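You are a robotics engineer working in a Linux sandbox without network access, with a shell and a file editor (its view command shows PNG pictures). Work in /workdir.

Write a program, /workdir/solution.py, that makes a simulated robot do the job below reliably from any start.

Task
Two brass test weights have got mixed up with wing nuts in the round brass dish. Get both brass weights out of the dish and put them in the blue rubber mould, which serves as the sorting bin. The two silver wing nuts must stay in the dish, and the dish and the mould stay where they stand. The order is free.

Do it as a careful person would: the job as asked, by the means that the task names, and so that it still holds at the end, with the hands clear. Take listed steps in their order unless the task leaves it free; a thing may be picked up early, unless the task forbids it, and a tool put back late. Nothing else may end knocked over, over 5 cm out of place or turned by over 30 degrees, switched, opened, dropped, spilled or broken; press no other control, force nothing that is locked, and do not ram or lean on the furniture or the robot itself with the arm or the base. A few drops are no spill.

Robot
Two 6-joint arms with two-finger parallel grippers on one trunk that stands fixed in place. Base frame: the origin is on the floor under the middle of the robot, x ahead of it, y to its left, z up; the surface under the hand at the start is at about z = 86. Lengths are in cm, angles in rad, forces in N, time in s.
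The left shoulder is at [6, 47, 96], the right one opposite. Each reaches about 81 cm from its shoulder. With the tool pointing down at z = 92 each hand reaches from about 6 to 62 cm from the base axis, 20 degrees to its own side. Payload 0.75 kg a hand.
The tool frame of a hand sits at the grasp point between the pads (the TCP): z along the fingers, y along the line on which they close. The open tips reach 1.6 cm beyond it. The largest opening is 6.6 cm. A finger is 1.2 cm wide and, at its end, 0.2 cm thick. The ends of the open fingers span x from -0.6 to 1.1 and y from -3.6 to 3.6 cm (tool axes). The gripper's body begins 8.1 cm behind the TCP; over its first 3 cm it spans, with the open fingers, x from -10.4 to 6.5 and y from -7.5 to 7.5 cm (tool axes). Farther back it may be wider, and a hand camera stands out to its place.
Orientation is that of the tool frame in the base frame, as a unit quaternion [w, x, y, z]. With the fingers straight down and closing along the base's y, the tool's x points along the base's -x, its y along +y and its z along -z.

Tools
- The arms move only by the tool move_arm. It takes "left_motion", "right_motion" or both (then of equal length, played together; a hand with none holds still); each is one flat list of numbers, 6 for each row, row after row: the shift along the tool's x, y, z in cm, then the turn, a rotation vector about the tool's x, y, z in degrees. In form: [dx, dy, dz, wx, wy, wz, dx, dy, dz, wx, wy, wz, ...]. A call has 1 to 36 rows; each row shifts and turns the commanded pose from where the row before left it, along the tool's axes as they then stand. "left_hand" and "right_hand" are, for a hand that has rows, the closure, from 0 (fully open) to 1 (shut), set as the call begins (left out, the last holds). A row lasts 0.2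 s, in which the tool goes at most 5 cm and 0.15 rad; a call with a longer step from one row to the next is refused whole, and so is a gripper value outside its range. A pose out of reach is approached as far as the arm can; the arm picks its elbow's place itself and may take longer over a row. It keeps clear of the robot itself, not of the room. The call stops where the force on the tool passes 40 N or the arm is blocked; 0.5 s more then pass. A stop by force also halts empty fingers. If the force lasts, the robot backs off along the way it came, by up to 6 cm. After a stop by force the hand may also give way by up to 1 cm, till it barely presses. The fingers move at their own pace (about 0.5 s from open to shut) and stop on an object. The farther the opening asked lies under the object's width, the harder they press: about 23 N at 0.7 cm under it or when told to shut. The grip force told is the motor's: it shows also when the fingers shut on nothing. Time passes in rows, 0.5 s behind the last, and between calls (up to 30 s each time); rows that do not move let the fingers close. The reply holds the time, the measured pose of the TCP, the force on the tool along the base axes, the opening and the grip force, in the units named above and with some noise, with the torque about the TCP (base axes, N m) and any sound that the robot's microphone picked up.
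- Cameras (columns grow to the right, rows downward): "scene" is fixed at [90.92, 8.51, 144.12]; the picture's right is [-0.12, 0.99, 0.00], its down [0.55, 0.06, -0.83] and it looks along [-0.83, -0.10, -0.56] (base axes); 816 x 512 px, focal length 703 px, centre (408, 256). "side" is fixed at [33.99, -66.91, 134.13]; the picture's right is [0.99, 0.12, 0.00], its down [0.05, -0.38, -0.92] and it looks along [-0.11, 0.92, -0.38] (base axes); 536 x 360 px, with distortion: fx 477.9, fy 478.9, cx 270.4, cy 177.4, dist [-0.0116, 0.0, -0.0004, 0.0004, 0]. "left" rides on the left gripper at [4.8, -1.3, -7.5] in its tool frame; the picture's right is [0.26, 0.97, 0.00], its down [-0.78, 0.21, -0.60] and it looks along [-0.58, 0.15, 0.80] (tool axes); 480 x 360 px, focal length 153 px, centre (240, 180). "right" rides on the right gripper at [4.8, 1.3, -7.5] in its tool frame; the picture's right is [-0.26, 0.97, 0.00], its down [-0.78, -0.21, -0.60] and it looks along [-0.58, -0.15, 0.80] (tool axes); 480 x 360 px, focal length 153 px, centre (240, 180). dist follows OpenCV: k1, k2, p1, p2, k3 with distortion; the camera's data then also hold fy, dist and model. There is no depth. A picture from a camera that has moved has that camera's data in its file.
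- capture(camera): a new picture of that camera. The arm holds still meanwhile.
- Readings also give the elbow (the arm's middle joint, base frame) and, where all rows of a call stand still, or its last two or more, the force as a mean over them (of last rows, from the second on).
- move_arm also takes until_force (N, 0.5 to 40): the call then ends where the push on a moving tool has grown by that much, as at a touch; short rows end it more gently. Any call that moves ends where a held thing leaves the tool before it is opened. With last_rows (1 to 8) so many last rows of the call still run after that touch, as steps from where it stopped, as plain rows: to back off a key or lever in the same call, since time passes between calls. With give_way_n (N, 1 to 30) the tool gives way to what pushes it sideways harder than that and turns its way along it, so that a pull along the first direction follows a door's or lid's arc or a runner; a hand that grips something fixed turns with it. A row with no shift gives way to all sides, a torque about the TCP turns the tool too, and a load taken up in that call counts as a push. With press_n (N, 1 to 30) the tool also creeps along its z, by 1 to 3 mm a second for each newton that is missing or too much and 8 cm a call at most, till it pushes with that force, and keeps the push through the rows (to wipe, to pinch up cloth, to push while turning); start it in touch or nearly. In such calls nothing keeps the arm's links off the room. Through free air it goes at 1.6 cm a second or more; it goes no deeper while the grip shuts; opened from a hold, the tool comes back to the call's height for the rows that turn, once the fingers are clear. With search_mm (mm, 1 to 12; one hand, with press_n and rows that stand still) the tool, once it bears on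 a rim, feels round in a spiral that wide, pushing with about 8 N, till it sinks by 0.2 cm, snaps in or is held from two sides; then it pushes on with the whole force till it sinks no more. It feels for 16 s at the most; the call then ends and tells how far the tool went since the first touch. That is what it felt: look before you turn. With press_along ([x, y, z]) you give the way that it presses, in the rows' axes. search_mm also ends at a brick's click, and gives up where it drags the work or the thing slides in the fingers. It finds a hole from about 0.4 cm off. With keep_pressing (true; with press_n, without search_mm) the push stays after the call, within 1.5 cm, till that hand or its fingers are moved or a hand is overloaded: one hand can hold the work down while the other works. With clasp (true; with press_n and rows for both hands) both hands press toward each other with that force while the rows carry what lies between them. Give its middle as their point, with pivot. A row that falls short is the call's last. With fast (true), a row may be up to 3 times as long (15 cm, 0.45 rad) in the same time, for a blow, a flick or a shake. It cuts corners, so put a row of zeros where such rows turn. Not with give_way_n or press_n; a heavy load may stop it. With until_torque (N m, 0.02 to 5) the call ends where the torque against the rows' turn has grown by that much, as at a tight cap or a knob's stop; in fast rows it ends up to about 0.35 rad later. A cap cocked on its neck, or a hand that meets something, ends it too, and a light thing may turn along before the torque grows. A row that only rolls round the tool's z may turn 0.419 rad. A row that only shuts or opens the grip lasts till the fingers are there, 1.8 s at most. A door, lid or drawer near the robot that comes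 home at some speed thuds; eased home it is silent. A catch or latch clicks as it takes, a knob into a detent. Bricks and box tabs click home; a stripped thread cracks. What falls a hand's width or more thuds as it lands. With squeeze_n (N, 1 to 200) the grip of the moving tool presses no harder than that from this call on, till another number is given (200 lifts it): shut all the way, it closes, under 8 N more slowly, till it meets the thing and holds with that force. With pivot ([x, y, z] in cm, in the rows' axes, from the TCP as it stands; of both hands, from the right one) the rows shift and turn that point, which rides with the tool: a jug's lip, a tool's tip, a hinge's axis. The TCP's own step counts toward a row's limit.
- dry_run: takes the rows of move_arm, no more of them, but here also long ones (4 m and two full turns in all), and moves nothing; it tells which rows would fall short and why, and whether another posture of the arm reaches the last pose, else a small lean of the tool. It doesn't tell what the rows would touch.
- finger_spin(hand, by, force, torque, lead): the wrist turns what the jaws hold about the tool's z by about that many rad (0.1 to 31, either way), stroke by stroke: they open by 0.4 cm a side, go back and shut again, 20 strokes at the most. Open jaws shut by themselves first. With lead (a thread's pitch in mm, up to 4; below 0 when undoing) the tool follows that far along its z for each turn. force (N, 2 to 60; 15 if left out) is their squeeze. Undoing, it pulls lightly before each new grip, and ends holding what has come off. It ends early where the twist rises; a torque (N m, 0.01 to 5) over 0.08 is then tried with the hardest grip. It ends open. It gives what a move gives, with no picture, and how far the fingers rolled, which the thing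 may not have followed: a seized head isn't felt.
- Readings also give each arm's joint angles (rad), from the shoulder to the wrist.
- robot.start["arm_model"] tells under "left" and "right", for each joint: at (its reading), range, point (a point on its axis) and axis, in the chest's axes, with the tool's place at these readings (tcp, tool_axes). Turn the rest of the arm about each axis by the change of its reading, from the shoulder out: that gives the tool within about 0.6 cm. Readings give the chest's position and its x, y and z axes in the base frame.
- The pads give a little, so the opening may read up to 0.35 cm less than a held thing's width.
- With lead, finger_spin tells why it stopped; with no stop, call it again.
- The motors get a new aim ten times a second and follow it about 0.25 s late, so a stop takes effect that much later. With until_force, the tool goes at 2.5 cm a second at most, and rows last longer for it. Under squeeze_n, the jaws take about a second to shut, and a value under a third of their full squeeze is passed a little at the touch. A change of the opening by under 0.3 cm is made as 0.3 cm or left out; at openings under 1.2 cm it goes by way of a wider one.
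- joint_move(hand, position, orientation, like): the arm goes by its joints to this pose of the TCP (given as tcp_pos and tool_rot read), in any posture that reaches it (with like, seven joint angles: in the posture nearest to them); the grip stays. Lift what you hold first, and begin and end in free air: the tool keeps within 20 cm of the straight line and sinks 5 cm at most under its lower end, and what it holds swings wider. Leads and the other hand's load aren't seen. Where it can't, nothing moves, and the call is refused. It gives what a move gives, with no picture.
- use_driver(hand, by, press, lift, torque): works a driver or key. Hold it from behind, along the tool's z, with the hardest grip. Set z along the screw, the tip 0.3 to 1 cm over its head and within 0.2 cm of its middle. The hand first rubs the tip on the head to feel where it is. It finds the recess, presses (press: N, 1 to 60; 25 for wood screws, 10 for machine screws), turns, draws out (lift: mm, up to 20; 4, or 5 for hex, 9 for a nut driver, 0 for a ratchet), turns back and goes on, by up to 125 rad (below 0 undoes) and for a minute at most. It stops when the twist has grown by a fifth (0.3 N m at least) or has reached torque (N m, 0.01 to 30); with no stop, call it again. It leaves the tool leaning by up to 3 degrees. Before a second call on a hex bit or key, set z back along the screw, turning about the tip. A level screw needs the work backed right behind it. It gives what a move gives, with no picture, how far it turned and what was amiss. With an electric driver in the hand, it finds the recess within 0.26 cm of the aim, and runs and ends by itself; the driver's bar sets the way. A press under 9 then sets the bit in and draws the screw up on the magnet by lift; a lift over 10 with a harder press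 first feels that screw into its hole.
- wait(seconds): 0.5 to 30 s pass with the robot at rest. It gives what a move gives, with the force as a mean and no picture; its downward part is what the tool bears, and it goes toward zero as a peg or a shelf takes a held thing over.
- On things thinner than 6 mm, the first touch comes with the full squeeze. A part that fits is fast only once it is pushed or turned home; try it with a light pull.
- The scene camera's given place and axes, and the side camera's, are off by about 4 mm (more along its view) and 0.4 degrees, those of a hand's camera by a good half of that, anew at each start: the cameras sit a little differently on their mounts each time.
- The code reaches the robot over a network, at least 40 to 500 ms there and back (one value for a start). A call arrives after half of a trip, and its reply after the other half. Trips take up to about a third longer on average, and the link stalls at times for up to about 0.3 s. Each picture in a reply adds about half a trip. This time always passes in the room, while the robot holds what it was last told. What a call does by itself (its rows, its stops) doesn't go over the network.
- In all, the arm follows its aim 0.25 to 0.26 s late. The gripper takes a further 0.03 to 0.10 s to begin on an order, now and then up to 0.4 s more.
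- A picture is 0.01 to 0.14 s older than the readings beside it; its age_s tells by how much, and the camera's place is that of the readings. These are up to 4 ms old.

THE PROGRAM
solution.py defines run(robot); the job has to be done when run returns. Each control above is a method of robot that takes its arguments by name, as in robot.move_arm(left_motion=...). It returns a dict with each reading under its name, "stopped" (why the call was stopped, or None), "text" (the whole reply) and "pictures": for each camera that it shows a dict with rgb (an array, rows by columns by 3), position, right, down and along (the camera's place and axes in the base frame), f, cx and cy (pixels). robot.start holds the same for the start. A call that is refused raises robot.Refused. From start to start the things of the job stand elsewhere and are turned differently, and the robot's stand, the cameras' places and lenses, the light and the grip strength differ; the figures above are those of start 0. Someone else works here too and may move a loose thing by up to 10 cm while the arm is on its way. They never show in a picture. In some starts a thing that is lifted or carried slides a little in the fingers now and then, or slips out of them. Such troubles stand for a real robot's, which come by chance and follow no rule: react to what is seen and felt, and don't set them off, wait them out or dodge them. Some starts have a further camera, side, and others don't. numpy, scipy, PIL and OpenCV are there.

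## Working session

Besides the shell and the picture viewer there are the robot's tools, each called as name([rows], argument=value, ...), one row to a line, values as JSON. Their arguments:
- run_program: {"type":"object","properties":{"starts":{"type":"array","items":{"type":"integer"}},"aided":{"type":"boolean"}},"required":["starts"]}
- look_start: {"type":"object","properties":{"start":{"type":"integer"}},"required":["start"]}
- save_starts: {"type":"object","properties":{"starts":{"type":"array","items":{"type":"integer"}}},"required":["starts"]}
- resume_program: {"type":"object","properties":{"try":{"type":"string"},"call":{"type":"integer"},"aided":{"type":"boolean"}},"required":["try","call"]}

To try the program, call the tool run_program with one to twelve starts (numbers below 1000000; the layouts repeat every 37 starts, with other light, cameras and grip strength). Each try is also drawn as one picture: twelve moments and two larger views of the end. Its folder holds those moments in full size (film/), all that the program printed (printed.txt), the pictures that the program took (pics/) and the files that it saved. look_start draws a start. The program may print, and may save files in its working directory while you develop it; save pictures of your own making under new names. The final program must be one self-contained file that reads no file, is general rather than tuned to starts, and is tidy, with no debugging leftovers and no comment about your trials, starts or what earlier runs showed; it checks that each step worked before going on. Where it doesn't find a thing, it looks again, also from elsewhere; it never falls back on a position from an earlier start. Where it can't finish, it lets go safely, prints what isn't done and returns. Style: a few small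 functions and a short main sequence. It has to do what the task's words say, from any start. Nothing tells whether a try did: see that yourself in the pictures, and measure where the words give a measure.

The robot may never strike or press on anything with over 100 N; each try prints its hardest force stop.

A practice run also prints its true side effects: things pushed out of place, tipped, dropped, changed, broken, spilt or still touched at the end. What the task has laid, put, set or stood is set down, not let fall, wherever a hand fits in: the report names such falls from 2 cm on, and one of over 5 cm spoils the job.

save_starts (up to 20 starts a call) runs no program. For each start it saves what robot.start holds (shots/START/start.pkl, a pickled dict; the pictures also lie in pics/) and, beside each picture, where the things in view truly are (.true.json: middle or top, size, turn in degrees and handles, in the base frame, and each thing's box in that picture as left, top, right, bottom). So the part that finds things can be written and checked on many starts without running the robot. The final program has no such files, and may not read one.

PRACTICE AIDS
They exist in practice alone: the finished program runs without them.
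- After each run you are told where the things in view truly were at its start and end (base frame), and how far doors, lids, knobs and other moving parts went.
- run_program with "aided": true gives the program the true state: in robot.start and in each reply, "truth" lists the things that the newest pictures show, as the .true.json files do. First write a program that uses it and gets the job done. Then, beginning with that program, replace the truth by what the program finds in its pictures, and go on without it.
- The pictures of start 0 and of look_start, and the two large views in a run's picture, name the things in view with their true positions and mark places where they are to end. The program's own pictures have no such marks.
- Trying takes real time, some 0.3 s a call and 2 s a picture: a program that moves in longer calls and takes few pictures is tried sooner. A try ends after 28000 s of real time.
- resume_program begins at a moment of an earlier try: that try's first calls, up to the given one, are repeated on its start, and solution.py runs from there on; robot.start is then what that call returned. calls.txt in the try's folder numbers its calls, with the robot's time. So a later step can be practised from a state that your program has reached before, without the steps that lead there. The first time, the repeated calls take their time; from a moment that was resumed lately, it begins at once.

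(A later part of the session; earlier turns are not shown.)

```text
truly, parts that move: blow booth door turns from 0 (shut) to 105 (open) degrees: 0 at the start, 0 to 0 on the way, 0 at the end; vice crank turns from 0 (shut) to 360 (open) degrees: 0 at the start, 0 to 0 on the way, 0 at the end; battery charger switch turns from 0 (shut) to 70 (open) degrees: -0 at the start, -0 to -0 on the way, -0 at the end; injector tester pump lever turns from 0 (shut) to 40 (open) degrees: -0 at the start, -0 to -0 on the way, -0 at the end; pressure pipe union turns from 0 (shut) to 85 (open) degrees: 85 at the start, 85 to 85 on the way, 85 at the end; gauge valve turns from 0 (shut) to 90 (open) degrees: 0 at the start, 0 to 0 on the way, 0 at the end
The large weight is in the mould.
The small weight is in the mould.

start 252: the program ran to its end; ended at 164 s after 111 calls; force stops 0; side effects: none; picture: runs/044_start252/film.png
truly, at the start (base frame, cm): middle test weight middle [53.4, -8.3, 88.0], turned -1.0 degrees; soap mould middle [51.7, 4.4, 88.5], turned 85.0 degrees; large test weight middle [48.3, -12.2, 88.2], turned -1.0 degrees; vice crank middle [29.4, -55.9, 94.3], turned to 0.0 degrees (shut 0.0, open 360.0); mounting block middle [41.9, -80.1, 87.5], turned 13.0 degrees; bench vice jaw middle [40.7, -56.1, 94.3], slid to 0.0 (shut 0.0, open 5.6); diesel generator fuel cock middle [21.3, -78.1, 82.0], turned to -0.0 degrees (shut 0.0, open 90.0); mounting block middle [49.9, -80.3, 87.5], turned 5.0 degrees; diesel generator tank lid middle [6.7, -89.0, 94.7], turned to -0.0 degrees (shut 0.0, open 100.0); diesel injector middle [47.8, 27.8, 92.5], turned -1.0 degrees; wing nut middle [48.4, -7.7, 87.2], turned -1.0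 degrees; diesel injector middle [47.9, 31.8, 92.5], turned -1.0 degrees; brass dish middle [50.8, -10.3, 88.9], turned -1.0 degrees; brass union middle [57.6, -94.4, 90.2], turned -1.0 degrees; diesel injector middle [48.0, 35.8, 92.5], turned -1.0 degrees; wing nut middle [53.3, -12.8, 87.2], turned -1.0 degrees
truly, at the end (base frame, cm): middle test weight middle [53.0, 2.7, 88.1], turned 1.0 degrees; soap mould middle [51.7, 4.4, 88.5], turned 85.0 degrees; large test weight middle [52.1, 6.5, 88.3], turned -34.0 degrees; vice crank middle [29.4, -55.9, 94.3], turned to 0.0 degrees (shut 0.0, open 360.0); diesel injector middle [47.9, 31.8, 92.5], turned -1.0 degrees; diesel injector middle [48.0, 35.8, 92.5], turned -1.0 degrees; diesel injector middle [47.8, 27.8, 92.5], turned -1.0 degrees; workshop rag middle [44.9, -32.8, 86.1], its own corners [[37.5, -42.0, 86.1], [52.3, -41.7, 86.1], [52.0, -24.0, 86.1], [37.3, -24.4, 86.2]], 100% lying open; injector rack middle [47.9, 33.8, 88.0], turned -1.0 degrees; bench vice jaw middle [40.7, -56.1, 94.3], slid to 0.0 (shut 0.0, open 5.6); brass dish middle [50.8, -10.3, 88.9], turned -1.0 degrees; wing nut middle [48.4, -7.7, 87.2], turned -1.0 degrees; wing nut middle [53.3, -12.8, 87.2], turned -1.0 degrees; blow booth door middle [65.8, -35.7, 97.7], turned to 0.0 degrees (shut 0.0, open 105.0)
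truly, parts that move: vice crank turns from 0 (shut) to 360 (open) degrees: 0 at the start, 0 to 0 on the way, 0 at the end; bench vice jaw slides from 0 (shut) to 56 (open) mm: 0 at the start, 0 to 0 on the way, 0 at the end; diesel generator fuel cock turns from 0 (shut) to 90 (open) degrees: -0 at the start, -0 to -0 on the way, -0 at the end; diesel generator tank lid turns from 0 (shut) to 100 (open) degrees: -0 at the start, -0 to -0 on the way, -0 at the end; battery charger switch turns from 0 (shut) to 70 (open) degrees: -0 at the start, -0 to -0 on the way, -0 at the end; blow booth door turns from 0 (shut) to 105 (open) degrees: 0 at the start, 0 to 0 on the way, 0 at the end; injector tester pump lever turns from 0 (shut) to 40 (open) degrees: -0 at the start, -0 to -0 on the way, -0 at the end; blow booth air valve turns from 0 (shut) to 90 (open) degrees: 0 at the start, 0 to 0 on the way, 0 at the end
The large weight is in the mould.
The small weight is in the mould.

start 253: the program ran to its end; ended at 111 s after 75 calls; force stops 0; side effects: none; picture: runs/044_start253/film.png
truly, at the start (base frame, cm): middle test weight middle [35.4, -14.4, 88.0], turned -5.0 degrees; soap mould middle [45.1, -1.2, 88.5], turned 76.0 degrees; large test weight middle [30.1, -17.9, 88.2], turned -5.0 degrees; rusty pipe nipple middle [46.6, 46.6, 87.3], turned 85.0 degrees; diesel injector middle [46.3, 32.8, 92.5], turned -5.0 degrees; rusty coach bolt middle [46.5, 52.4, 86.9], turned 85.0 degrees; wing nut middle [35.0, -18.9, 87.2], turned -5.0 degrees; brass dish middle [32.7, -16.1, 88.9], turned -5.0 degrees; diesel injector middle [45.9, 28.8, 92.5], turned -5.0 degrees; wing nut middle [30.5, -13.4, 87.2], turned -5.0 degrees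; rusty hinge strap middle [47.7, 58.8, 86.4], turned 85.0 degrees; workshop rag middle [37.6, -39.4, 86.1], its own corners [[29.5, -48.0, 86.1], [44.2, -48.8, 86.1], [45.3, -31.1, 86.1], [30.6, -30.3, 86.2]], 100% lying open; diesel injector middle [45.5, 24.8, 92.5], turned -5.0 degrees; injector rack middle [45.7, 26.8, 88.0], turned -5.0 degrees; diesel injector middle [45.1, 20.9, 92.5], turned -5.0 degrees; blow booth door middle [58.2, -43.8, 97.7], turned to 0.0 degrees (shut 0.0, open 105.0)
truly, at the end (base frame, cm): middle test weight middle [46.6, 1.2, 88.1], turned -18.0 degrees; soap mould middle [45.1, -1.2, 88.5], turned 76.0 degrees; large test weight middle [45.3, -3.1, 88.3], turned -27.0 degrees; diesel injector middle [46.3, 32.8, 92.5], turned -5.0 degrees; diesel injector middle [45.9, 28.8, 92.5], turned -5.0 degrees; workshop rag middle [37.6, -39.4, 86.1], its own corners [[29.5, -48.0, 86.1], [44.2, -48.8, 86.1], [45.3, -31.1, 86.1], [30.6, -30.3, 86.2]], 100% lying open; diesel injector middle [45.5, 24.8, 92.5], turned -5.0 degrees; wing nut middle [35.0, -18.9, 87.2], turned -5.0 degrees; brass dish middle [32.8, -16.1, 88.9], turned -5.0 degrees; diesel injector middle [45.1, 20.9, 92.5], turned -5.0 degrees; wing nut middle [30.5, -13.4, 87.2], turned -5.0 degrees; injector rack middle [45.7, 26.8, 88.0], turned -5.0 degrees; vice crank middle [20.3, -61.2, 94.3], turned to 0.0 degrees (shut 0.0, open 360.0); rusty pipe nipple middle [46.6, 46.6, 87.3], turned 85.0 degrees; bench vice jaw middle [31.6, -62.2, 94.3], slid to 0.0 (shut 0.0, open 5.6); rusty coach bolt middle [46.5, 52.4, 86.9], turned 85.0 degrees
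truly, parts that move: blow booth door turns from 0 (shut) to 105 (open) degrees: 0 at the start, 0 to 0 on the way, 0 at the end; bench vice jaw slides from 0 (shut) to 56 (open) mm: 0 at the start, 0 to 0 on the way, 0 at the end; vice crank turns from 0 (shut) to 360 (open) degrees: 0 at the start, 0 to 0 on the way, 0 at the end; battery charger switch turns from 0 (shut) to 70 (open) degrees: -0 at the start, -0 to -0 on the way, -0 at the end; injector tester pump lever turns from 0 (shut) to 40 (open) degrees: -0 at the start, -0 to -0 on the way, -0 at the end; pressure pipe union turns from 0 (shut) to 85 (open) degrees: 85 at the start, 85 to 85 on the way, 85 at the end
The large weight is in the mould.
The small weight is in the mould.

start 254: the program ran to its end; ended at 247 s after 124 calls; force stops 0; side effects: none; picture: runs/044_start254/film.png
truly, at the start (base frame, cm): middle test weight middle [63.3, -5.1, 88.0], turned 5.0 degrees; soap mould middle [49.9, 10.9, 88.5], turned -43.0 degrees; large test weight middle [58.7, -9.5, 88.2], turned 5.0 degrees; vice crank middle [32.4, -56.1, 94.3], turned to 0.0 degrees (shut 0.0, open 360.0); bench vice jaw middle [43.7, -55.1, 94.3], slid to 0.0 (shut 0.0, open 5.6); mounting block middle [47.4, -78.8, 87.5], turned 19.0 degrees; diesel generator fuel cock middle [26.7, -79.1, 82.0], turned to -0.0 degrees (shut 0.0, open 90.0); diesel injector middle [41.7, 29.1, 92.5], turned 5.0 degrees; diesel generator tank lid middle [13.4, -91.5, 94.7], turned to -0.0 degrees (shut 0.0, open 100.0); diesel injector middle [41.3, 33.1, 92.5], turned 5.0 degrees; mounting block middle [55.4, -78.1, 87.5], turned 12.0 degrees; diesel injector middle [40.9, 37.1, 92.5], turned 5.0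 degrees; injector rack middle [41.1, 35.1, 88.0], turned 5.0 degrees; diesel injector middle [40.6, 41.0, 92.5], turned 5.0 degrees; diesel generator ignition switch middle [17.1, -65.5, 69.5], turned to 0.0 degrees (shut 0.0, open 70.0); brass union middle [64.6, -91.3, 90.2], turned 5.0 degrees
truly, at the end (base frame, cm): middle test weight middle [52.5, 9.9, 88.1], turned 16.0 degrees; soap mould middle [49.9, 10.9, 88.5], turned -43.0 degrees; large test weight middle [41.9, -20.8, 87.3], turned 60.0 degrees; diesel injector middle [41.3, 33.1, 92.5], turned 5.0 degrees; diesel injector middle [40.9, 37.1, 92.5], turned 5.0 degrees; diesel injector middle [41.7, 29.1, 92.5], turned 5.0 degrees; diesel injector middle [40.6, 41.0, 92.5], turned 5.0 degrees; injector rack middle [41.1, 35.1, 88.0], turned 5.0 degrees; vice crank middle [32.4, -56.1, 94.3], turned to 0.0 degrees (shut 0.0, open 360.0); workshop rag middle [45.3, -31.5, 86.1], its own corners [[39.0, -41.4, 86.1], [53.6, -39.5, 86.1], [51.4, -22.0, 86.1], [36.8, -23.9, 86.2]], 100% lying open; bench vice jaw middle [43.7, -55.1, 94.3], slid to 0.0 (shut 0.0, open 5.6); rusty pipe nipple middle [38.3, 54.7, 87.3], turned 95.0 degrees; rusty coach bolt middle [37.3, 60.3, 86.9], turned 95.0 degrees; rusty hinge strap middle [37.2, 66.9, 86.4], turned 95.0 degrees; blow booth door middle [66.4, -32.1, 97.7], turned to 0.0 degrees (shut 0.0, open 105.0); injector tester pump lever middle [68.0, 29.5, 109.9], turned to -0.0 degrees (shut 0.0, open 40.0)
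truly, parts that move: vice crank turns from 0 (shut) to 360 (open) degrees: 0 at the start, 0 to 0 on the way, 0 at the end; bench vice jaw slides from 0 (shut) to 56 (open) mm: 0 at the start, 0 to 0 on the way, 0 at the end; diesel generator fuel cock turns from 0 (shut) to 90 (open) degrees: -0 at the start, -0 to -0 on the way, -0 at the end; diesel generator tank lid turns from 0 (shut) to 100 (open) degrees: -0 at the start, -0 to -0 on the way, -0 at the end; diesel generator ignition switch turns from 0 (shut) to 70 (open) degrees: 0 at the start, 0 to 0 on the way, 0 at the end; blow booth door turns from 0 (shut) to 105 (open) degrees: 0 at the start, 0 to 0 on the way, 0 at the end; injector tester pump lever turns from 0 (shut) to 40 (open) degrees: -0 at the start, -0 to -0 on the way, -0 at the end; battery charger switch turns from 0 (shut) to 70 (open) degrees: -0 at the start, -0 to -0 on the way, -0 at the end
Looking again: the weight slipped out.
The large weight is not seen in the mould.
The small weight is in the mould.

start 255: the program ran to its end; ended at 267 s after 164 calls; force stops 0; side effects: none; picture: runs/044_start255/film.png
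truly, at the start (base frame, cm): middle test weight middle [55.4, -6.6, 88.0], turned 1.0 degrees; soap mould middle [54.1, 7.5, 88.5], turned 141.0 degrees; large test weight middle [50.5, -10.7, 88.2], turned 1.0 degrees; vice crank middle [29.4, -55.2, 94.3], turned to 0.0 degrees (shut 0.0, open 360.0); mounting block middle [42.9, -78.9, 87.5], turned 15.0 degrees; bench vice jaw middle [40.8, -55.0, 94.3], slid to 0.0 (shut 0.0, open 5.6); diesel generator fuel cock middle [22.2, -77.8, 82.0], turned to -0.0 degrees (shut 0.0, open 90.0); mounting block middle [50.9, -78.7, 87.5], turned 8.0 degrees; diesel injector middle [44.5, 29.1, 92.5], turned 1.0 degrees; diesel generator tank lid middle [8.1, -89.2, 94.7], turned to -0.0 degrees (shut 0.0, open 100.0); diesel injector middle [44.4, 33.1, 92.5], turned 1.0 degrees; diesel injector middle [44.3, 37.1, 92.5], turned 1.0 degrees; injector rack middle [44.4, 35.1, 88.0], turned 1.0 degrees; wing nut middle [50.4, -6.2, 87.2], turned 1.0 degrees; diesel injector middle [44.2, 41.1, 92.5], turned 1.0 degrees; brass union middle [59.2, -92.6, 90.2], turned 1.0 degrees
truly, at the end (base frame, cm): middle test weight middle [53.5, 9.6, 88.1], turned 24.0 degrees; soap mould middle [54.1, 7.5, 88.5], turned 141.0 degrees; large test weight middle [55.8, 7.2, 87.8], turned -42.0 degrees; diesel injector middle [44.4, 33.1, 92.5], turned 1.0 degrees; diesel injector middle [44.3, 37.1, 92.5], turned 1.0 degrees; diesel injector middle [44.5, 29.1, 92.5], turned 1.0 degrees; vice crank middle [29.4, -55.2, 94.3], turned to 0.0 degrees (shut 0.0, open 360.0); diesel injector middle [44.2, 41.1, 92.5], turned 1.0 degrees; injector rack middle [44.4, 35.1, 88.0], turned 1.0 degrees; workshop rag middle [44.0, -31.5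, 86.1], its own corners [[37.0, -41.0, 86.1], [51.7, -40.1, 86.1], [50.8, -22.4, 86.1], [36.1, -23.4, 86.2]], 100% lying open; bench vice jaw middle [40.8, -55.0, 94.3], slid to 0.0 (shut 0.0, open 5.6); rusty pipe nipple middle [42.9, 54.9, 87.3], turned 91.0 degrees; rusty coach bolt middle [42.2, 60.6, 86.9], turned 91.0 degrees; blow booth door middle [65.0, -33.6, 97.7], turned to 0.0 degrees (shut 0.0, open 105.0); brass dish middle [52.8, -9.1, 88.9], turned -6.0 degrees; wing nut middle [50.6, -6.4, 87.2], turned -1.0 degrees
truly, parts that move: vice crank turns from 0 (shut) to 360 (open) degrees: 0 at the start, 0 to 0 on the way, 0 at the end; bench vice jaw slides from 0 (shut) to 56 (open) mm: 0 at the start, 0 to 0 on the way, 0 at the end; diesel generator fuel cock turns from 0 (shut) to 90 (open) degrees: -0 at the start, -0 to -0 on the way, -0 at the end; diesel generator tank lid turns from 0 (shut) to 100 (open) degrees: -0 at the start, -0 to -0 on the way, -0 at the end; blow booth door turns from 0 (shut) to 105 (open) degrees: 0 at the start, 0 to 0 on the way, 0 at the end; battery charger switch turns from 0 (shut) to 70 (open) degrees: -0 at the start, -0 to -0 on the way, -0 at the end; injector tester pump lever turns from 0 (shut) to 40 (open) degrees: -0 at the start, -0 to -0 on the way, -0 at the end; pressure pipe union turns from 0 (shut) to 85 (open) degrees: 85 at the start, 85 to 85 on the way, 85 at the end
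Looking again: the weight slipped out.
Looking again: the grip missed the weight.
The large weight is in the mould.
The small weight is in the mould.

start 256: the program ran to its end; ended at 212 s after 128 calls; force stops 0; side effects: none; picture: runs/044_start256/film.png
truly, at the start (base frame, cm): middle test weight middle [42.8, -11.9, 88.0], turned -3.0 degrees; soap mould middle [42.7, 2.5, 88.5], turned 75.0 degrees; large test weight middle [37.6, -15.7, 88.2], turned -3.0 degrees; brass dish middle [40.2, -13.8, 88.9], turned -3.0 degrees; wing nut middle [37.9, -11.2, 87.2], turned -3.0 degrees; wing nut middle [42.6, -16.4, 87.2], turned -3.0 degrees; diesel injector middle [49.4, 23.8, 92.5], turned -3.0 degrees; workshop rag middle [44.6, -36.7, 86.1], its own corners [[36.9, -45.7, 86.1], [51.7, -45.8, 86.1], [52.0, -28.1, 86.1], [37.2, -28.0, 86.2]], 100% lying open; diesel injector middle [49.6, 27.8, 92.5], turned -3.0 degrees; diesel injector middle [49.8, 31.8, 92.5], turned -3.0 degrees; injector rack middle [49.7, 29.8, 88.0], turned -3.0 degrees; diesel injector middle [50.0, 35.8, 92.5], turned -3.0 degrees; blow booth door middle [65.4, -40.3, 97.7], turned to 0.0 degrees (shut 0.0, open 105.0); vice crank middle [28.4, -59.3, 94.3], turned to 0.0 degrees (shut 0.0, open 360.0)
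truly, at the end (base frame, cm): middle test weight middle [45.5, 5.9, 87.6], turned 137.0 degrees; soap mould middle [42.8, 2.5, 88.5], turned 72.0 degrees; large test weight middle [42.6, 0.5, 88.3], turned -7.0 degrees; diesel injector middle [49.8, 31.8, 92.5], turned -3.0 degrees; diesel injector middle [50.0, 35.8, 92.5], turned -3.0 degrees; diesel injector middle [49.6, 27.8, 92.5], turned -3.0 degrees; vice crank middle [28.4, -59.3, 94.3], turned to 0.0 degrees (shut 0.0, open 360.0); workshop rag middle [44.6, -36.7, 86.1], its own corners [[36.9, -45.7, 86.1], [51.7, -45.8, 86.1], [52.0, -28.1, 86.1], [37.2, -28.0, 86.2]], 100% lying open; diesel injector middle [49.4, 23.8, 92.5], turned -3.0 degrees; brass dish middle [40.2, -13.8, 88.9], turned -3.0 degrees; wing nut middle [42.6, -16.4, 87.2], turned -3.0 degrees; wing nut middle [37.9, -11.2, 87.2], turned -4.0 degrees; injector rack middle [49.7, 29.8, 88.0], turned -3.0 degrees; bench vice jaw middle [39.7, -59.8, 94.3], slid to 0.0 (shut 0.0, open 5.6); rusty pipe nipple middle [49.7, 49.6, 87.3], turned 87.0 degrees; rusty coach bolt middle [49.4, 55.3, 86.9], turned 87.0 degrees
truly, parts that move: blow booth door turns from 0 (shut) to 105 (open) degrees: 0 at the start, 0 to 0 on the way, 0 at the end; vice crank turns from 0 (shut) to 360 (open) degrees: 0 at the start, 0 to 0 on the way, 0 at the end; bench vice jaw slides from 0 (shut) to 56 (open) mm: 0 at the start, 0 to 0 on the way, 0 at the end; battery charger switch turns from 0 (shut) to 70 (open) degrees: -0 at the start, -0 to -0 on the way, -0 at the end; injector tester pump lever turns from 0 (shut) to 40 (open) degrees: -0 at the start, -0 to -0 on the way, -0 at the end; pressure pipe union turns from 0 (shut) to 85 (open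) degrees: 85 at the start, 85 to 85 on the way, 85 at the end
Looking again: the small weight is no longer where it was.
Looking again: the weight slipped out.
Looking again: the weight slipped out.
The large weight is in the mould.
The small weight is in the mould.

start 257: the program ran to its end; ended at 451 s after 280 calls; force stops 41, the hardest at 74 N; side effects: wing nuts was pushed out of place; picture: runs/044_start257/film.png
truly, at the start (base frame, cm): middle test weight middle [61.7, -14.4, 88.0], turned -6.0 degrees; soap mould middle [50.1, 4.6, 88.5], turned -53.0 degrees; large test weight middle [56.3, -17.8, 88.2], turned -6.0 degrees; workshop rag middle [39.3, -36.7, 86.1], its own corners [[31.0, -45.2, 86.1], [45.8, -46.2, 86.1], [47.1, -28.6, 86.1], [32.4, -27.6, 86.2]], 100% lying open; diesel injector middle [47.6, 23.4, 92.5], turned -6.0 degrees; diesel injector middle [48.1, 27.4, 92.5], turned -6.0 degrees; wing nut middle [56.8, -13.3, 87.2], turned -6.0 degrees; brass dish middle [59.0, -16.1, 88.9], turned -6.0 degrees; diesel injector middle [48.5, 31.3, 92.5], turned -6.0 degrees; wing nut middle [61.2, -18.8, 87.2], turned -6.0 degrees; injector rack middle [48.3, 29.3, 88.0], turned -6.0 degrees; blow booth door middle [59.8, -41.5, 97.7], turned to 0.0 degrees (shut 0.0, open 105.0); diesel injector middle [48.9, 35.3, 92.5], turned -6.0 degrees; vice crank middle [21.7, -58.3, 94.3], turned to 0.0 degrees (shut 0.0, open 360.0); bench vice jaw middle [33.0, -59.5, 94.3], slid to 0.0 (shut 0.0, open 5.6); battery charger switch middle [68.3, -17.1, 90.5], turned to -0.0 degrees (shut 0.0, open 70.0)
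truly, at the end (base frame, cm): middle test weight middle [61.3, -23.4, 87.5], turned -31.0 degrees; soap mould middle [50.1, 4.6, 88.5], turned -53.0 degrees; large test weight middle [49.6, 6.3, 87.8], turned 103.0 degrees; workshop rag middle [39.3, -36.7, 86.1], its own corners [[31.0, -45.2, 86.1], [45.8, -46.2, 86.1], [47.1, -28.6, 86.1], [32.4, -27.6, 86.2]], 100% lying open; vice crank middle [21.7, -58.3, 94.3], turned to 0.0 degrees (shut 0.0, open 360.0); diesel injector middle [48.5, 31.3, 92.5], turned -6.0 degrees; diesel injector middle [48.1, 27.4, 92.5], turned -6.0 degrees; diesel injector middle [48.9, 35.3, 92.5], turned -6.0 degrees; diesel injector middle [47.6, 23.4, 92.5], turned -6.0 degrees; bench vice jaw middle [33.0, -59.5, 94.3], slid to 0.0 (shut 0.0, open 5.6); injector rack middle [48.3, 29.3, 88.0], turned -6.0 degrees; blow booth door middle [59.7, -41.5, 97.7], turned to 0.4 degrees (shut 0.0, open 105.0); wing nut middle [57.5, -23.8, 87.2], turned -54.0 degrees; wing nut middle [57.6, -16.3, 87.2], turned -7.0 degrees; brass dish middle [59.9, -19.4, 88.9], turned -7.0 degrees
truly, parts that move: blow booth door turns from 0 (shut) to 105 (open) degrees: 0 at the start, 0 to 0.4 on the way, 0.4 at the end; vice crank turns from 0 (shut) to 360 (open) degrees: 0 at the start, 0 to 0 on the way, 0 at the end; bench vice jaw slides from 0 (shut) to 56 (open) mm: 0 at the start, 0 to 0 on the way, 0 at the end; battery charger switch turns from 0 (shut) to 70 (open) degrees: -0 at the start, -0 to -0 on the way, -0 at the end; blow booth air valve turns from 0 (shut) to 90 (open) degrees: 0 at the start, 0 to 0 on the way, 0 at the end; injector tester pump lever turns from 0 (shut) to 40 (open) degrees: -0 at the start, -0 to -0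 on the way, -0 at the end
Looking again: the weight slipped out.
Looking again: the weight slipped out.
Looking again: the large weight is no longer where it was.
Looking again: the weight slipped out.
Looking again: the weight slipped out.
Looking again: the grip missed the weight.
Looking again: the right hand is blocked on its way down.
Looking again: the right hand is blocked on its way down.
Looking again: the right hand is blocked on its way down.
Looking again: the right hand is blocked on its way down.
Looking again: the right hand is blocked on its way down.
Looking again: the right hand is blocked on its way down.
Looking again: the right hand is blocked on its way down.
Looking again: the right hand is blocked on its way down.
Looking again: the right hand is blocked on its way down.
Looking again: the right hand is blocked on its way down.
Looking again: the right hand is blocked on its way down.
Looking again: the right hand is blocked on its way down.
Looking again: the right hand is blocked on its way down.
Looking again: the right hand is blocked on its way down.
The large weight is in the mould.
The small weight is not seen in the mould.
A wing nut is not seen lying in the dish as before.
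The dish is not back where it stood.

start 258: the program ran to its end; ended at 104 s after 69 calls; force stops 0; side effects: none; picture: runs/044_start258/film.png
truly, at the start (base frame, cm): middle test weight middle [48.2, -16.9, 88.0], turned -7.0 degrees; soap mould middle [44.5, 1.3, 88.5], turned -53.0 degrees; large test weight middle [42.7, -20.3, 88.2], turned -7.0 degrees; brass dish middle [45.5, -18.6, 88.9], turned -7.0 degrees; wing nut middle [43.3, -15.8, 87.2], turned -7.0 degrees; wing nut middle [47.6, -21.4, 87.2], turned -7.0 degrees; workshop rag middle [38.8, -40.6, 86.1], its own corners [[30.5, -49.0, 86.1], [45.2, -50.2, 86.1], [46.8, -32.6, 86.1], [32.1, -31.4, 86.2]], 100% lying open; diesel injector middle [47.8, 19.4, 92.5], turned -7.0 degrees; diesel injector middle [48.3, 23.4, 92.5], turned -7.0 degrees; blow booth door middle [59.3, -45.6, 97.7], turned to 0.0 degrees (shut 0.0, open 105.0); diesel injector middle [48.8, 27.3, 92.5], turned -7.0 degrees; injector rack middle [48.5, 25.3, 88.0], turned -7.0 degrees; diesel injector middle [49.2, 31.3, 92.5], turned -7.0 degrees; battery charger switch middle [68.0, -21.3, 90.5], turned to -0.0 degrees (shut 0.0, open 70.0); bench vice jaw middle [32.3, -63.3, 94.3], slid to 0.0 (shut 0.0, open 5.6); vice crank middle [21.0, -62.0, 94.3], turned to 0.0 degrees (shut 0.0, open 360.0)
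truly, at the end (base frame, cm): middle test weight middle [44.1, 4.1, 88.1], turned 24.0 degrees; soap mould middle [44.5, 1.3, 88.5], turned -53.0 degrees; large test weight middle [45.4, -0.1, 88.3], turned -2.0 degrees; workshop rag middle [38.8, -40.6, 86.1], its own corners [[30.5, -49.0, 86.1], [45.2, -50.2, 86.1], [46.8, -32.6, 86.1], [32.1, -31.4, 86.2]], 100% lying open; diesel injector middle [49.2, 31.3, 92.5], turned -7.0 degrees; diesel injector middle [48.8, 27.3, 92.5], turned -7.0 degrees; diesel injector middle [48.3, 23.4, 92.5], turned -7.0 degrees; diesel injector middle [47.8, 19.4, 92.5], turned -7.0 degrees; vice crank middle [21.0, -62.0, 94.3], turned to 0.0 degrees (shut 0.0, open 360.0); brass dish middle [45.5, -18.6, 88.9], turned -7.0 degrees; injector rack middle [48.5, 25.3, 88.0], turned -7.0 degrees; wing nut middle [43.3, -15.8, 87.2], turned -7.0 degrees; wing nut middle [47.6, -21.4, 87.2], turned -7.0 degrees; bench vice jaw middle [32.3, -63.3, 94.3], slid to 0.0 (shut 0.0, open 5.6); rusty pipe nipple middle [49.9, 45.1, 87.3], turned 83.0 degrees; rusty coach bolt middle [50.0, 50.9, 86.9], turned 83.0 degrees
truly, parts that move: blow booth door turns from 0 (shut) to 105 (open) degrees: 0 at the start, 0 to 0 on the way, 0 at the end; battery charger switch turns from 0 (shut) to 70 (open) degrees: -0 at the start, -0 to -0 on the way, -0 at the end; bench vice jaw slides from 0 (shut) to 56 (open) mm: 0 at the start, 0 to 0 on the way, 0 at the end; vice crank turns from 0 (shut) to 360 (open) degrees: 0 at the start, 0 to 0 on the way, 0 at the end; injector tester pump lever turns from 0 (shut) to 40 (open) degrees: -0 at the start, -0 to -0 on the way, -0 at the end; pressure pipe union turns from 0 (shut) to 85 (open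) degrees: 85 at the start, 85 to 85 on the way, 85 at the end
The large weight is in the mould.
The small weight is in the mould.

start 259: the program ran to its end; ended at 139 s after 75 calls; force stops 0; side effects: none; picture: runs/044_start259/film.png
truly, at the start (base frame, cm): middle test weight middle [41.3, -4.4, 88.0], turned 5.0 degrees; soap mould middle [37.6, 15.3, 88.5], turned 1.0 degrees; large test weight middle [36.6, -8.8, 88.2], turned 5.0 degrees; brass dish middle [38.9, -6.6, 88.9], turned 5.0 degrees; wing nut middle [36.2, -4.3, 87.2], turned 5.0 degrees; diesel injector middle [44.5, 32.0, 92.5], turned 5.0 degrees; wing nut middle [41.6, -8.9, 87.2], turned 5.0 degrees; diesel injector middle [44.2, 36.0, 92.5], turned 5.0 degrees; diesel injector middle [43.9, 40.0, 92.5], turned 5.0 degrees; injector rack middle [44.0, 38.0, 88.0], turned 5.0 degrees; diesel injector middle [43.5, 44.0, 92.5], turned 5.0 degrees; workshop rag middle [47.8, -28.6, 86.1], its own corners [[41.3, -38.5, 86.1], [56.0, -36.7, 86.1], [54.0, -19.1, 86.1], [39.3, -21.0, 86.2]], 100% lying open; injector tester pump lever middle [70.8, 32.2, 109.9], turned to -0.0 degrees (shut 0.0, open 40.0)
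truly, at the end (base frame, cm): middle test weight middle [39.6, 13.9, 88.1], turned -71.0 degrees; soap mould middle [37.6, 15.3, 88.5], turned 1.0 degrees; large test weight middle [35.9, 14.3, 88.3], turned 9.0 degrees; diesel injector middle [44.2, 36.0, 92.5], turned 5.0 degrees; diesel injector middle [44.5, 32.0, 92.5], turned 5.0 degrees; diesel injector middle [43.9, 40.0, 92.5], turned 5.0 degrees; vice crank middle [34.7, -53.1, 94.3], turned to 0.0 degrees (shut 0.0, open 360.0); diesel injector middle [43.5, 44.0, 92.5], turned 5.0 degrees; injector rack middle [44.0, 38.0, 88.0], turned 5.0 degrees; bench vice jaw middle [46.0, -52.2, 94.3], slid to 0.0 (shut 0.0, open 5.6); workshop rag middle [47.8, -28.6, 86.1], its own corners [[41.3, -38.5, 86.1], [56.0, -36.7, 86.1], [54.0, -19.1, 86.1], [39.3, -21.0, 86.2]], 100% lying open; rusty pipe nipple middle [41.4, 57.6, 87.3], turned 95.0 degrees; wing nut middle [41.6, -8.9, 87.2], turned 5.0 degrees; brass dish middle [38.9, -6.6, 88.9], turned 5.0 degrees; wing nut middle [36.2, -4.3, 87.2], turned 5.0 degrees; rusty coach bolt middle [40.4, 63.3, 86.9], turned 95.0 degrees
truly, parts that move: injector tester pump lever turns from 0 (shut) to 40 (open) degrees: -0 at the start, -0 to -0 on the way, -0 at the end; vice crank turns from 0 (shut) to 360 (open) degrees: 0 at the start, 0 to 0 on the way, 0 at the end; bench vice jaw slides from 0 (shut) to 56 (open) mm: 0 at the start, 0 to 0 on the way, 0 at the end; blow booth door turns from 0 (shut) to 105 (open) degrees: 0 at the start, 0 to 0 on the way, 0 at the end; battery charger switch turns from 0 (shut) to 70 (open) degrees: -0 at the start, -0 to -0 on the way, -0 at the end; pressure pipe union turns from 0 (shut) to 85 (open) degrees: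 85 at the start, 85 to 85 on the way, 85 at the end
The large weight is in the mould.
The small weight is in the mould.
```

```bash
cd /workdir && ls dev && wc -l dev/main.py && sed -n 1,330p dev/main.py
```

```text
a.png
b.png
build.py
clean.py
cmap.py
collect1.py
crop.py
data.py
ds.pkl
ds.py
ds2.py
e30.py
e40.py
ed.py
exp1.py
final_v1.py
final_v2.py
final_v3.py
fit0.py
harness_data.py
harness_drop.py
harness_knock.py
harness_nuts.py
harness_slid.py
harness_slide.py
idx.py
lag.py
layouts.py
lead.py
main.py
main_v1.py
main_v2.py
main_v3.py
main_v4.py
main_v5.py
main_v6.py
main_v7.py
mv.py
pcrop.py
perc.py
rep.py
sheet.py
slides.py
slips.py
summ.py
t1.py
t10.py
t11.py
t12.py
t13.py
t14.py
t2.py
t20.py
t21.py
t22.py
t23.py
t24.py
t25.py
t26.py
t27.py
t3.py
t31.py
t32.py
t4.py
t40.py
t41.py
t42.py
t43.py
t44.py
t5.py
t6.py
t7.py
t8.py
t9.py
util.py
v1.py
v2.py
v3.py
v4.py
v5.py
v6.py
v7.py
v8.py
v9.py
1424 dev/main.py
"""Sort the two brass weights out of the dish into the blue mould.

Things are found by laying their outlines on the edges in the pictures. Each hand picture also
levels the arm's own pose against the dish or the mould. Lengths are in cm, angles in rad.
"""
import copy
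from contextlib import suppress
from dataclasses import dataclass, replace

import cv2
import numpy as np
from scipy import ndimage
from scipy.spatial.transform import Rotation
import pickle  # DBG
np.set_printoptions(precision=2, suppress=True, linewidth=200)  # DBG
LOG, MOVES, TEXT = [], [], []  # DBG
def dbg(*a): TEXT.append(' '.join(map(str, a)))  # DBG

UP = np.array([0.0, 0.0, 1.0])
BENCH, TALLEST = 86.0, 100.0
WORK_MIDDLE, WORK_RADIUS = np.array([48.0, 0.0, BENCH]), 45.0
SIZES = {"large": (1.28, 2.55, 3.65), "small": (1.1, 2.2, 3.2)}  # radius, height of the body, whole height
NECK, KNOB = 0.33, 0.46  # radii
NUTS = ("one nut", "other nut")
GOOD_MATCH = 0.55

HANDS = ("left", "right")
ARM_LENGTH, HAND_LENGTH, FINGERTIP, FULL_OPENING = 60.6, 20.0, 1.6, 6.6
EASY_STRETCH, FULL_STRETCH = 57.5, 59.5  # from the shoulder to the wrist
# How far each joint's command has to lead it against friction, turning down and up, and how far that may vary.
LEADS = np.array([(-3, -28, -10, -3, -6, -3), (3, 5, 10, 2, 6, 2)]) / 1000
LEAD_RANGE = np.array([12, 60, 30, 12, 16, 12]) / 1000
# Sections through a finger: tool z, least and greatest x, inner and outer face beyond the opening.
FINGER = np.array([(FINGERTIP, -0.05, 0.85, 0.0, 0.2), (-3.4, -1.9, 1.95, 0.45, 2.3),
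                   (-5.3, -2.7, 2.8, 0.65, 2.55), (-6.4, -2.5, 2.6, 0.7, 2.6)])
TIPS = np.array([0.4, 0.0, FINGERTIP])  # midway between the fingertips
HOVER, HIGH = 6.5, TALLEST + 2.5
DESCENT = (HOVER, 3.0, 1.0, 0.0)
SIDES = (0.0, 0.9, -0.9)  # from which a hand looks at a place
HOPELESS, ATTEMPTS = 90.0, 20


class Setback(Exception):
    """A step did not work out, so the robot has to look and plan again."""


# ---------------------------------------------------------------- geometry

def unit(v):
    return v / (np.linalg.norm(v, axis=-1, keepdims=True) + 1e-9)


def dot(a, b):
    return (a * b).sum(-1)


def vec(x, y, z):
    return np.stack(np.broadcast_arrays(x, y, z), -1).astype(float)


def turned(rot, points):
    return (rot @ points[..., None])[..., 0]


def apart(a, b):
    return np.linalg.norm(a[..., :2] - b[..., :2], axis=-1)


def excess(value, limit):
    """The square of how far a value lies above a limit."""
    return np.maximum(value - limit, 0) ** 2


def heading(angle):
    return vec(np.cos(angle), np.sin(angle), 0)


def ring(count):
    return np.linspace(0, 2 * np.pi, count, endpoint=False)


def grid(*values):
    return np.stack(np.meshgrid(*values, indexing="ij"), -1).reshape(-1, len(values)).astype(float)


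def pairs(a, b):
    return np.c_[np.repeat(a, len(b), 0), np.tile(b.reshape(len(b), -1), (len(a), 1))]


def disc(middle, radius, step):
    offsets = grid(*[np.arange(-radius, radius + step, step)] * 2)
    return middle[:2] + offsets[np.linalg.norm(offsets, axis=1) <= radius]


def at_height(points, eye, z):
    """Where the lines of sight from the eye to the points pass the height z."""
    return points + (eye - points) * ((z - points[..., 2]) / (eye - points)[..., 2])[..., None]


def tool_rotation(yaw, pitch, roll=0.0):
    """Fingers down, with their tips swung out by pitch toward yaw, and to the side by roll."""
    return Rotation.from_euler("ZXY", vec(yaw, roll, np.pi - pitch)).as_matrix()


def way_out(rot):
    """The steepest way up between the fingers."""
    return unit(UP - rot[..., 2:, 1] * rot[..., 1])


def turn_between(before, after):
    return Rotation.from_matrix(after @ before.T).as_rotvec()


def tilt_of(level):
    """A level is the error of a pose reading: height, tilt about x, tilt about y."""
    return Rotation.from_rotvec(vec(level[..., 1], level[..., 2], 0)).as_matrix()


# ---------------------------------------------------------------- shapes

def join(*parts):
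    """An outline: points and the steps along it there, of no length where they are hidden."""
    points, steps = zip(*[np.broadcast_arrays(p, s * np.asarray(shown)[..., None]) for p, s, shown in parts])
    return np.concatenate(points, -2), np.concatenate(steps, -2)


def finger_points(width, depths):
    x0, x1, inner, outer = (np.interp(-depths, -FINGER[:, 0], FINGER[:, i]) for i in range(1, 5))
    one = np.stack([vec(x, width / 2 + y, depths) for x in (x0, x1) for y in (inner, outer)])
    return np.stack([one, one * [1, -1, 1]])


def opened(points, widths):
    """Points of the shut fingers, at each of the openings."""
    return points + np.sign(points) * vec(0, widths[:, None] / 2, 0)


PADS = grid((-0.1, 0.4, 0.9), (-0.05, 0.05), (FINGERTIP, FINGERTIP - 0.6))
FINGER_BACKS = finger_points(0, np.arange(FINGERTIP, -5.5, -0.4))[:, 1::2].reshape(-1, 3)
HAND_BODY = np.r_[grid((-2, 2), np.linspace(-7.5, 7.5, 7), [-7.8]),
                  grid(np.linspace(-10.4, -4, 4), (-2.2, 2.2), [-8.5])]


class Vessel:
    """An open container with a rounded rectangle for its plan; the pose is x, y and, unless round, a turn."""

    def __init__(self, pose):
        self.pose, self.middle = pose, vec(*pose[:2], self.floor)
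        self.axes = heading(pose[2:].sum() + np.array([0, np.pi / 2]))

    def outside(self, points):
        beyond = abs((points[..., :2] - self.pose[:2]) @ self.axes[:, :2].T) - self.half + self.corner
        return np.linalg.norm(np.maximum(beyond, 0), axis=-1) + np.minimum(beyond.max(-1), 0) - self.corner

    def contour(self, z, inset=0.0):
        out = heading(ring(40) + 0.01)[:, :2]
        plan = np.sign(out) * (self.half - self.corner) + (self.corner - inset) * out
        return plan @ self.axes + vec(*self.pose[:2], z)

    def hull(self):
        return np.r_[self.contour(BENCH), self.contour(self.rim)]


class Dish(Vessel):
    name, colour, turns = "dish", "brass", np.zeros((1, 0))
    half, corner, wall, floor, rim, floor_radius = np.array([6.8, 6.8]), 6.8, 0.15, 86.4, 91.6, 6.35

    @classmethod
    def outline(cls, poses, eye):
        out = heading(ring(48))
        around = np.cross(UP, out)
        middle = vec(poses[:, :1], poses[:, 1:2], cls.rim)
        floor = middle + cls.floor_radius * out + (cls.floor - cls.rim) * UP
        return join((middle + cls.corner * out, around, True),
                    (floor, around, apart(at_height(floor, eye, cls.rim), middle) < cls.corner - cls.wall))


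class Mould(Vessel):
    name, colour, turns = "mould", "blue", ring(20) / 2
    half, corner, wall, floor, rim = np.array([6.5, 3.75]), 1.0, 0.5, 86.5, 91.0

    @classmethod
    def outline(cls, poses, eye):
        long, short = heading(poses[:, 2:]), heading(poses[:, 2:] + np.pi / 2)
        middle = vec(poses[:, :1], poses[:, 1:2], BENCH)
        parts = []
        for out, along, (reach, length) in ((short, long, cls.half[::-1]), (long, short, cls.half)):
            for side in (out, -out):
                foot = middle + reach * side + np.arange(1 - length, length - 0.9)[:, None] * along
                top = foot + (cls.rim - BENCH) * UP
                parts += [(top, along, True), (top - cls.wall * side, along, True),
                          (foot, along, dot(side, eye - foot) > 0)]
        return join(*parts)


@dataclass(eq=False)
class Thing:
    name: str
    middle: np.ndarray
    axis: np.ndarray
    score: float = 0.0

    @property
    def upright(self):
        return self.axis[2] > 0.7

    def moved(self, shift, rot=np.eye(3)):
        return replace(self, middle=turned(rot, self.middle) + shift, axis=turned(rot, self.axis))

    def in_hand(self, pos, rot):
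        return self.moved(-pos).moved(0, np.swapaxes(rot, -1, -2))


class Nut(Thing):
    """A hub with two wings; middle is the top of the hub and axis runs along the wings."""
    hub, height, least_score = 0.7, 0.85, 0.4
    wing = np.array([(0.5, 0.55), (1.55, 0.8), (1.75, -0.1), (0.8, -0.35)])  # corners, along the axis and up

    def resting(self, floor):
        return replace(self, middle=vec(*self.middle[:2], floor + self.height), axis=unit(self.axis * [1, 1, 0]))

    def turn_to(self, axis):
        """The shortest turn that lays the wings along an axis."""
        return np.angle((axis @ self.axis + 1j * axis @ np.cross(UP, self.axis)) ** 2) / 2

    def hull(self):
        foot = self.hub * heading(ring(8)) - self.height * UP
        return self.middle + np.r_[foot, self.wing @ [self.axis, UP], self.wing @ [-self.axis, UP]]

    def gap(self, points):
        frame = np.transpose([self.axis, np.cross(UP, self.axis), UP])
        along, across, up = np.moveaxis((points - self.middle) @ frame, -1, 0)
        wings = np.maximum(np.hypot(np.maximum(abs(along) - 1.65, 0), across) - 0.1, up - 0.85)
        return np.minimum(wings, np.maximum(np.hypot(along, across) - 0.8, up))

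    def doubt(self, view, poses):
        """How far the top faces lack the colour of silver."""
        along, up = np.array([(-1.4, -0.9, 0, 0, 0.9, 1.4), (0.75, 0.65, 0, 0, 0.65, 0.75)])[..., None]
        tops = poses[:, None, :3] + along * unit(poses[:, None, 3:]) + up * UP
        return 0.6 * view.shows(~view.masks["silver"], tops).mean(1)

    def outline(self, poses, eye):
        middle, axis = poses[:, None, :3], unit(poses[:, None, 3:])
        across = np.cross(UP, axis)
        out = np.cos(ring(16))[:, None] * axis + np.sin(ring(16))[:, None] * across
        top, around = middle + self.hub * out, self.hub * np.cross(UP, out) * np.pi / 8
        parts = [(top, around, abs(dot(out, across)) > 0.5),
                 (top - self.height * UP, around, dot(out, unit(eye - top)) > 0.2)]
        near = 0.1 * np.sign(dot(across, eye - middle))[..., None] * across
        for way in (axis, -axis):
            corners = [middle + along * way + up * UP for along, up in self.wing]
            for i, face in ((0, near), (0, -near), (1, near), (2, near)):
                step = (corners[i + 1] - corners[i]) / 3
                parts.append((corners[i] + face + np.arange(0.5, 3)[:, None] * step, step, True))
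        return join(*parts)


class Weight(Thing):
    """A cylinder with a knob; middle is that of the cylinder and axis points to the knob."""
    least_score = GOOD_MATCH

    def resting(self, floor):
        radius, body, _ = SIZES[self.name]
        height, axis = (body / 2, UP) if self.upright else (radius, unit(self.axis * [1, 1, 0]))
        return replace(self, middle=vec(*self.middle[:2], floor + height), axis=axis)

    def hull(self):
        radius, body, height = SIZES[self.name]
        axis = self.axis[..., None, :]
        across = unit(np.cross(axis, [0.5, 0.6, 0.7]))
        out = np.cos(ring(10))[:, None] * across + np.sin(ring(10))[:, None] * np.cross(axis, across)
        rings = [wide * out + (up - body / 2) * axis for wide, up in ((radius, 0), (radius, body), (0.5, height))]
        return self.middle[..., None, :] + np.concatenate(rings, -2)

    def gap(self, points):
        radius, body, height = SIZES[self.name]
        along = (points - self.middle) @ self.axis
        out = np.sqrt(abs(dot(points - self.middle, points - self.middle) - along ** 2))
        return np.minimum(np.maximum(out - radius, abs(along) - body / 2),
                          np.maximum(out - 0.5, abs(along) - height + body / 2))

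    def doubt(self, view, poses):
        """How far the body has the colour of a nut."""
        inside = poses[:, None, :3] + 0.7 * np.r_[np.eye(3), -np.eye(3)]
        return 0.3 * view.shows(view.masks["grey"], inside).mean(1) + 0.03 * (not self.upright)

    def outline(self, poses, eye):
        """The edges and, on a lying weight, the streaks of light that run along the polished cylinder."""
        radius, body, height = SIZES[self.name]
        axis = unit(poses[:, None, 3:])
        foot = poses[:, None, :3] - body / 2 * axis
        across = unit(np.cross(axis, eye - foot))
        near = np.cross(across, axis)
        eye_out, eye_up = dot(near, eye - foot), dot(axis, eye - foot)
        cos, sin = np.cos(ring(20)), np.sin(ring(20))
        out = cos[:, None] * near + sin[:, None] * across
        around = np.cross(axis, out) * np.pi / 10
        side_shown, cone_shown = cos * eye_out > radius, 0.55 * cos * eye_out + eye_up > body
        knob_shown = (eye_up > body - 0.8 * eye_out) & ((cos > 0) | (eye_up > height))
        parts = [(foot + radius * out, radius * around, side_shown | (eye_up < 0)),
                 (foot + radius * out + body * axis, radius * around, side_shown | cone_shown),
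                 (foot + KNOB * out + height * axis, KNOB * around, knob_shown)]
        profile = np.array([(0, radius), (body, radius), (body + 0.46, NECK), (height, KNOB)])
        for (start, wide), (rise, widening), count in zip(profile, np.diff(profile, axis=0), (6, 3, 2)):
            cosine = np.clip((wide + widening / rise * (eye_up - start)) / (eye_out + 1e-6), -1, 1)[..., None]
            shown = (abs(cosine[..., 0]) < 0.8) & ((start == 0) | (eye_up > body - 0.4 * eye_out))
            for side in (across, -across):
                limb = cosine * near + np.sqrt(1 - cosine ** 2) * side
                step = (widening * limb + rise * axis) / count
                parts.append((foot + wide * limb + start * axis + np.arange(0.5, count)[:, None] * step, step, shown))
        for share in () if self.upright else (0.2, 0.4, 0.6, 0.8):
            streaks = foot + radius * out[:, cos > 0.5] + share * body * axis
            parts.append((streaks, 0.16 * body * axis, side_shown[:, cos > 0.5]))
        return join(*parts)


# ---------------------------------------------------------------- seeing

class View:
    """A picture with its camera. Pixels are complex numbers, column + 1j * row."""

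    def __init__(self, picture):
        rgb, self.f = picture["rgb"], picture["f"]
        self.centre = complex(picture["cx"] - 0.5, picture["cy"] - 0.5)
        if "dist" in picture:
            lens = np.array([[self.f, 0, picture["cx"]], [0, picture["fy"], picture["cy"]], [0, 0, 1]])
            ideal = np.array([lens[0], [0, self.f, picture["cy"]], lens[2]])
            rgb = cv2.undistort(rgb, lens, np.array(picture["dist"], float), None, ideal)
        self.rgb = rgb
        self.eye = np.array(picture["position"], float)
```

```bash
cd /workdir && ls runs/044_start254 runs/044_start254/pics runs/044_start257 && cat runs/044_start254/printed.txt && cat runs/044_start257/printed.txt
```

```text
runs/044_start254:
calls.txt
film
film.png
pics
printed.txt
solution.py

runs/044_start254/pics:
000_left.json
000_left.png
000_right.json
000_right.png
000_scene.json
000_scene.png
000_side.json
000_side.png
004_scene.json
004_scene.png
005_side.json
005_side.png
009_right.json
009_right.png
013_right.json
013_right.png
017_right.json
017_right.png
019_right.json
019_right.png
023_right.json
023_right.png
027_right.json
027_right.png
039_scene.json
039_scene.png
040_side.json
040_side.png
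046_right.json
046_right.png
050_right.json
050_right.png
057_left.json
057_left.png
061_scene.json
061_scene.png
062_side.json
062_side.png
067_right.json
067_right.png
071_right.json
071_right.png
073_right.json
073_right.png
075_right.json
075_right.png
084_right.json
084_right.png
086_right.json
086_right.png
088_right.json
088_right.png
091_right.json
091_right.png
099_right.json
099_right.png
105_left.json
105_left.png
111_right.json
111_right.png
115_scene.json
115_scene.png
116_side.json
116_side.png
119_left.json
119_left.png
125_right.json
125_right.png
129_scene.json
129_scene.png
130_side.json
130_side.png
133_left.json
133_left.png
139_right.json
139_right.png
142_scene.json
142_scene.png
143_side.json
143_side.png
146_right.json
146_right.png

runs/044_start257:
calls.txt
film
film.png
pics
printed.txt
solution.py
Looking again: the weight slipped out.
The large weight is not seen in the mould.
The small weight is in the mould.
Looking again: the weight slipped out.
Looking again: the weight slipped out.
Looking again: the large weight is no longer where it was.
Looking again: the weight slipped out.
Looking again: the weight slipped out.
Looking again: the grip missed the weight.
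Looking again: the right hand is blocked on its way down.
Looking again: the right hand is blocked on its way down.
Looking again: the right hand is blocked on its way down.
Looking again: the right hand is blocked on its way down.
Looking again: the right hand is blocked on its way down.
Looking again: the right hand is blocked on its way down.
Looking again: the right hand is blocked on its way down.
Looking again: the right hand is blocked on its way down.
Looking again: the right hand is blocked on its way down.
Looking again: the right hand is blocked on its way down.
Looking again: the right hand is blocked on its way down.
Looking again: the right hand is blocked on its way down.
Looking again: the right hand is blocked on its way down.
Looking again: the right hand is blocked on its way down.
The large weight is in the mould.
The small weight is not seen in the mould.
A wing nut is not seen lying in the dish as before.
The dish is not back where it stood.
```

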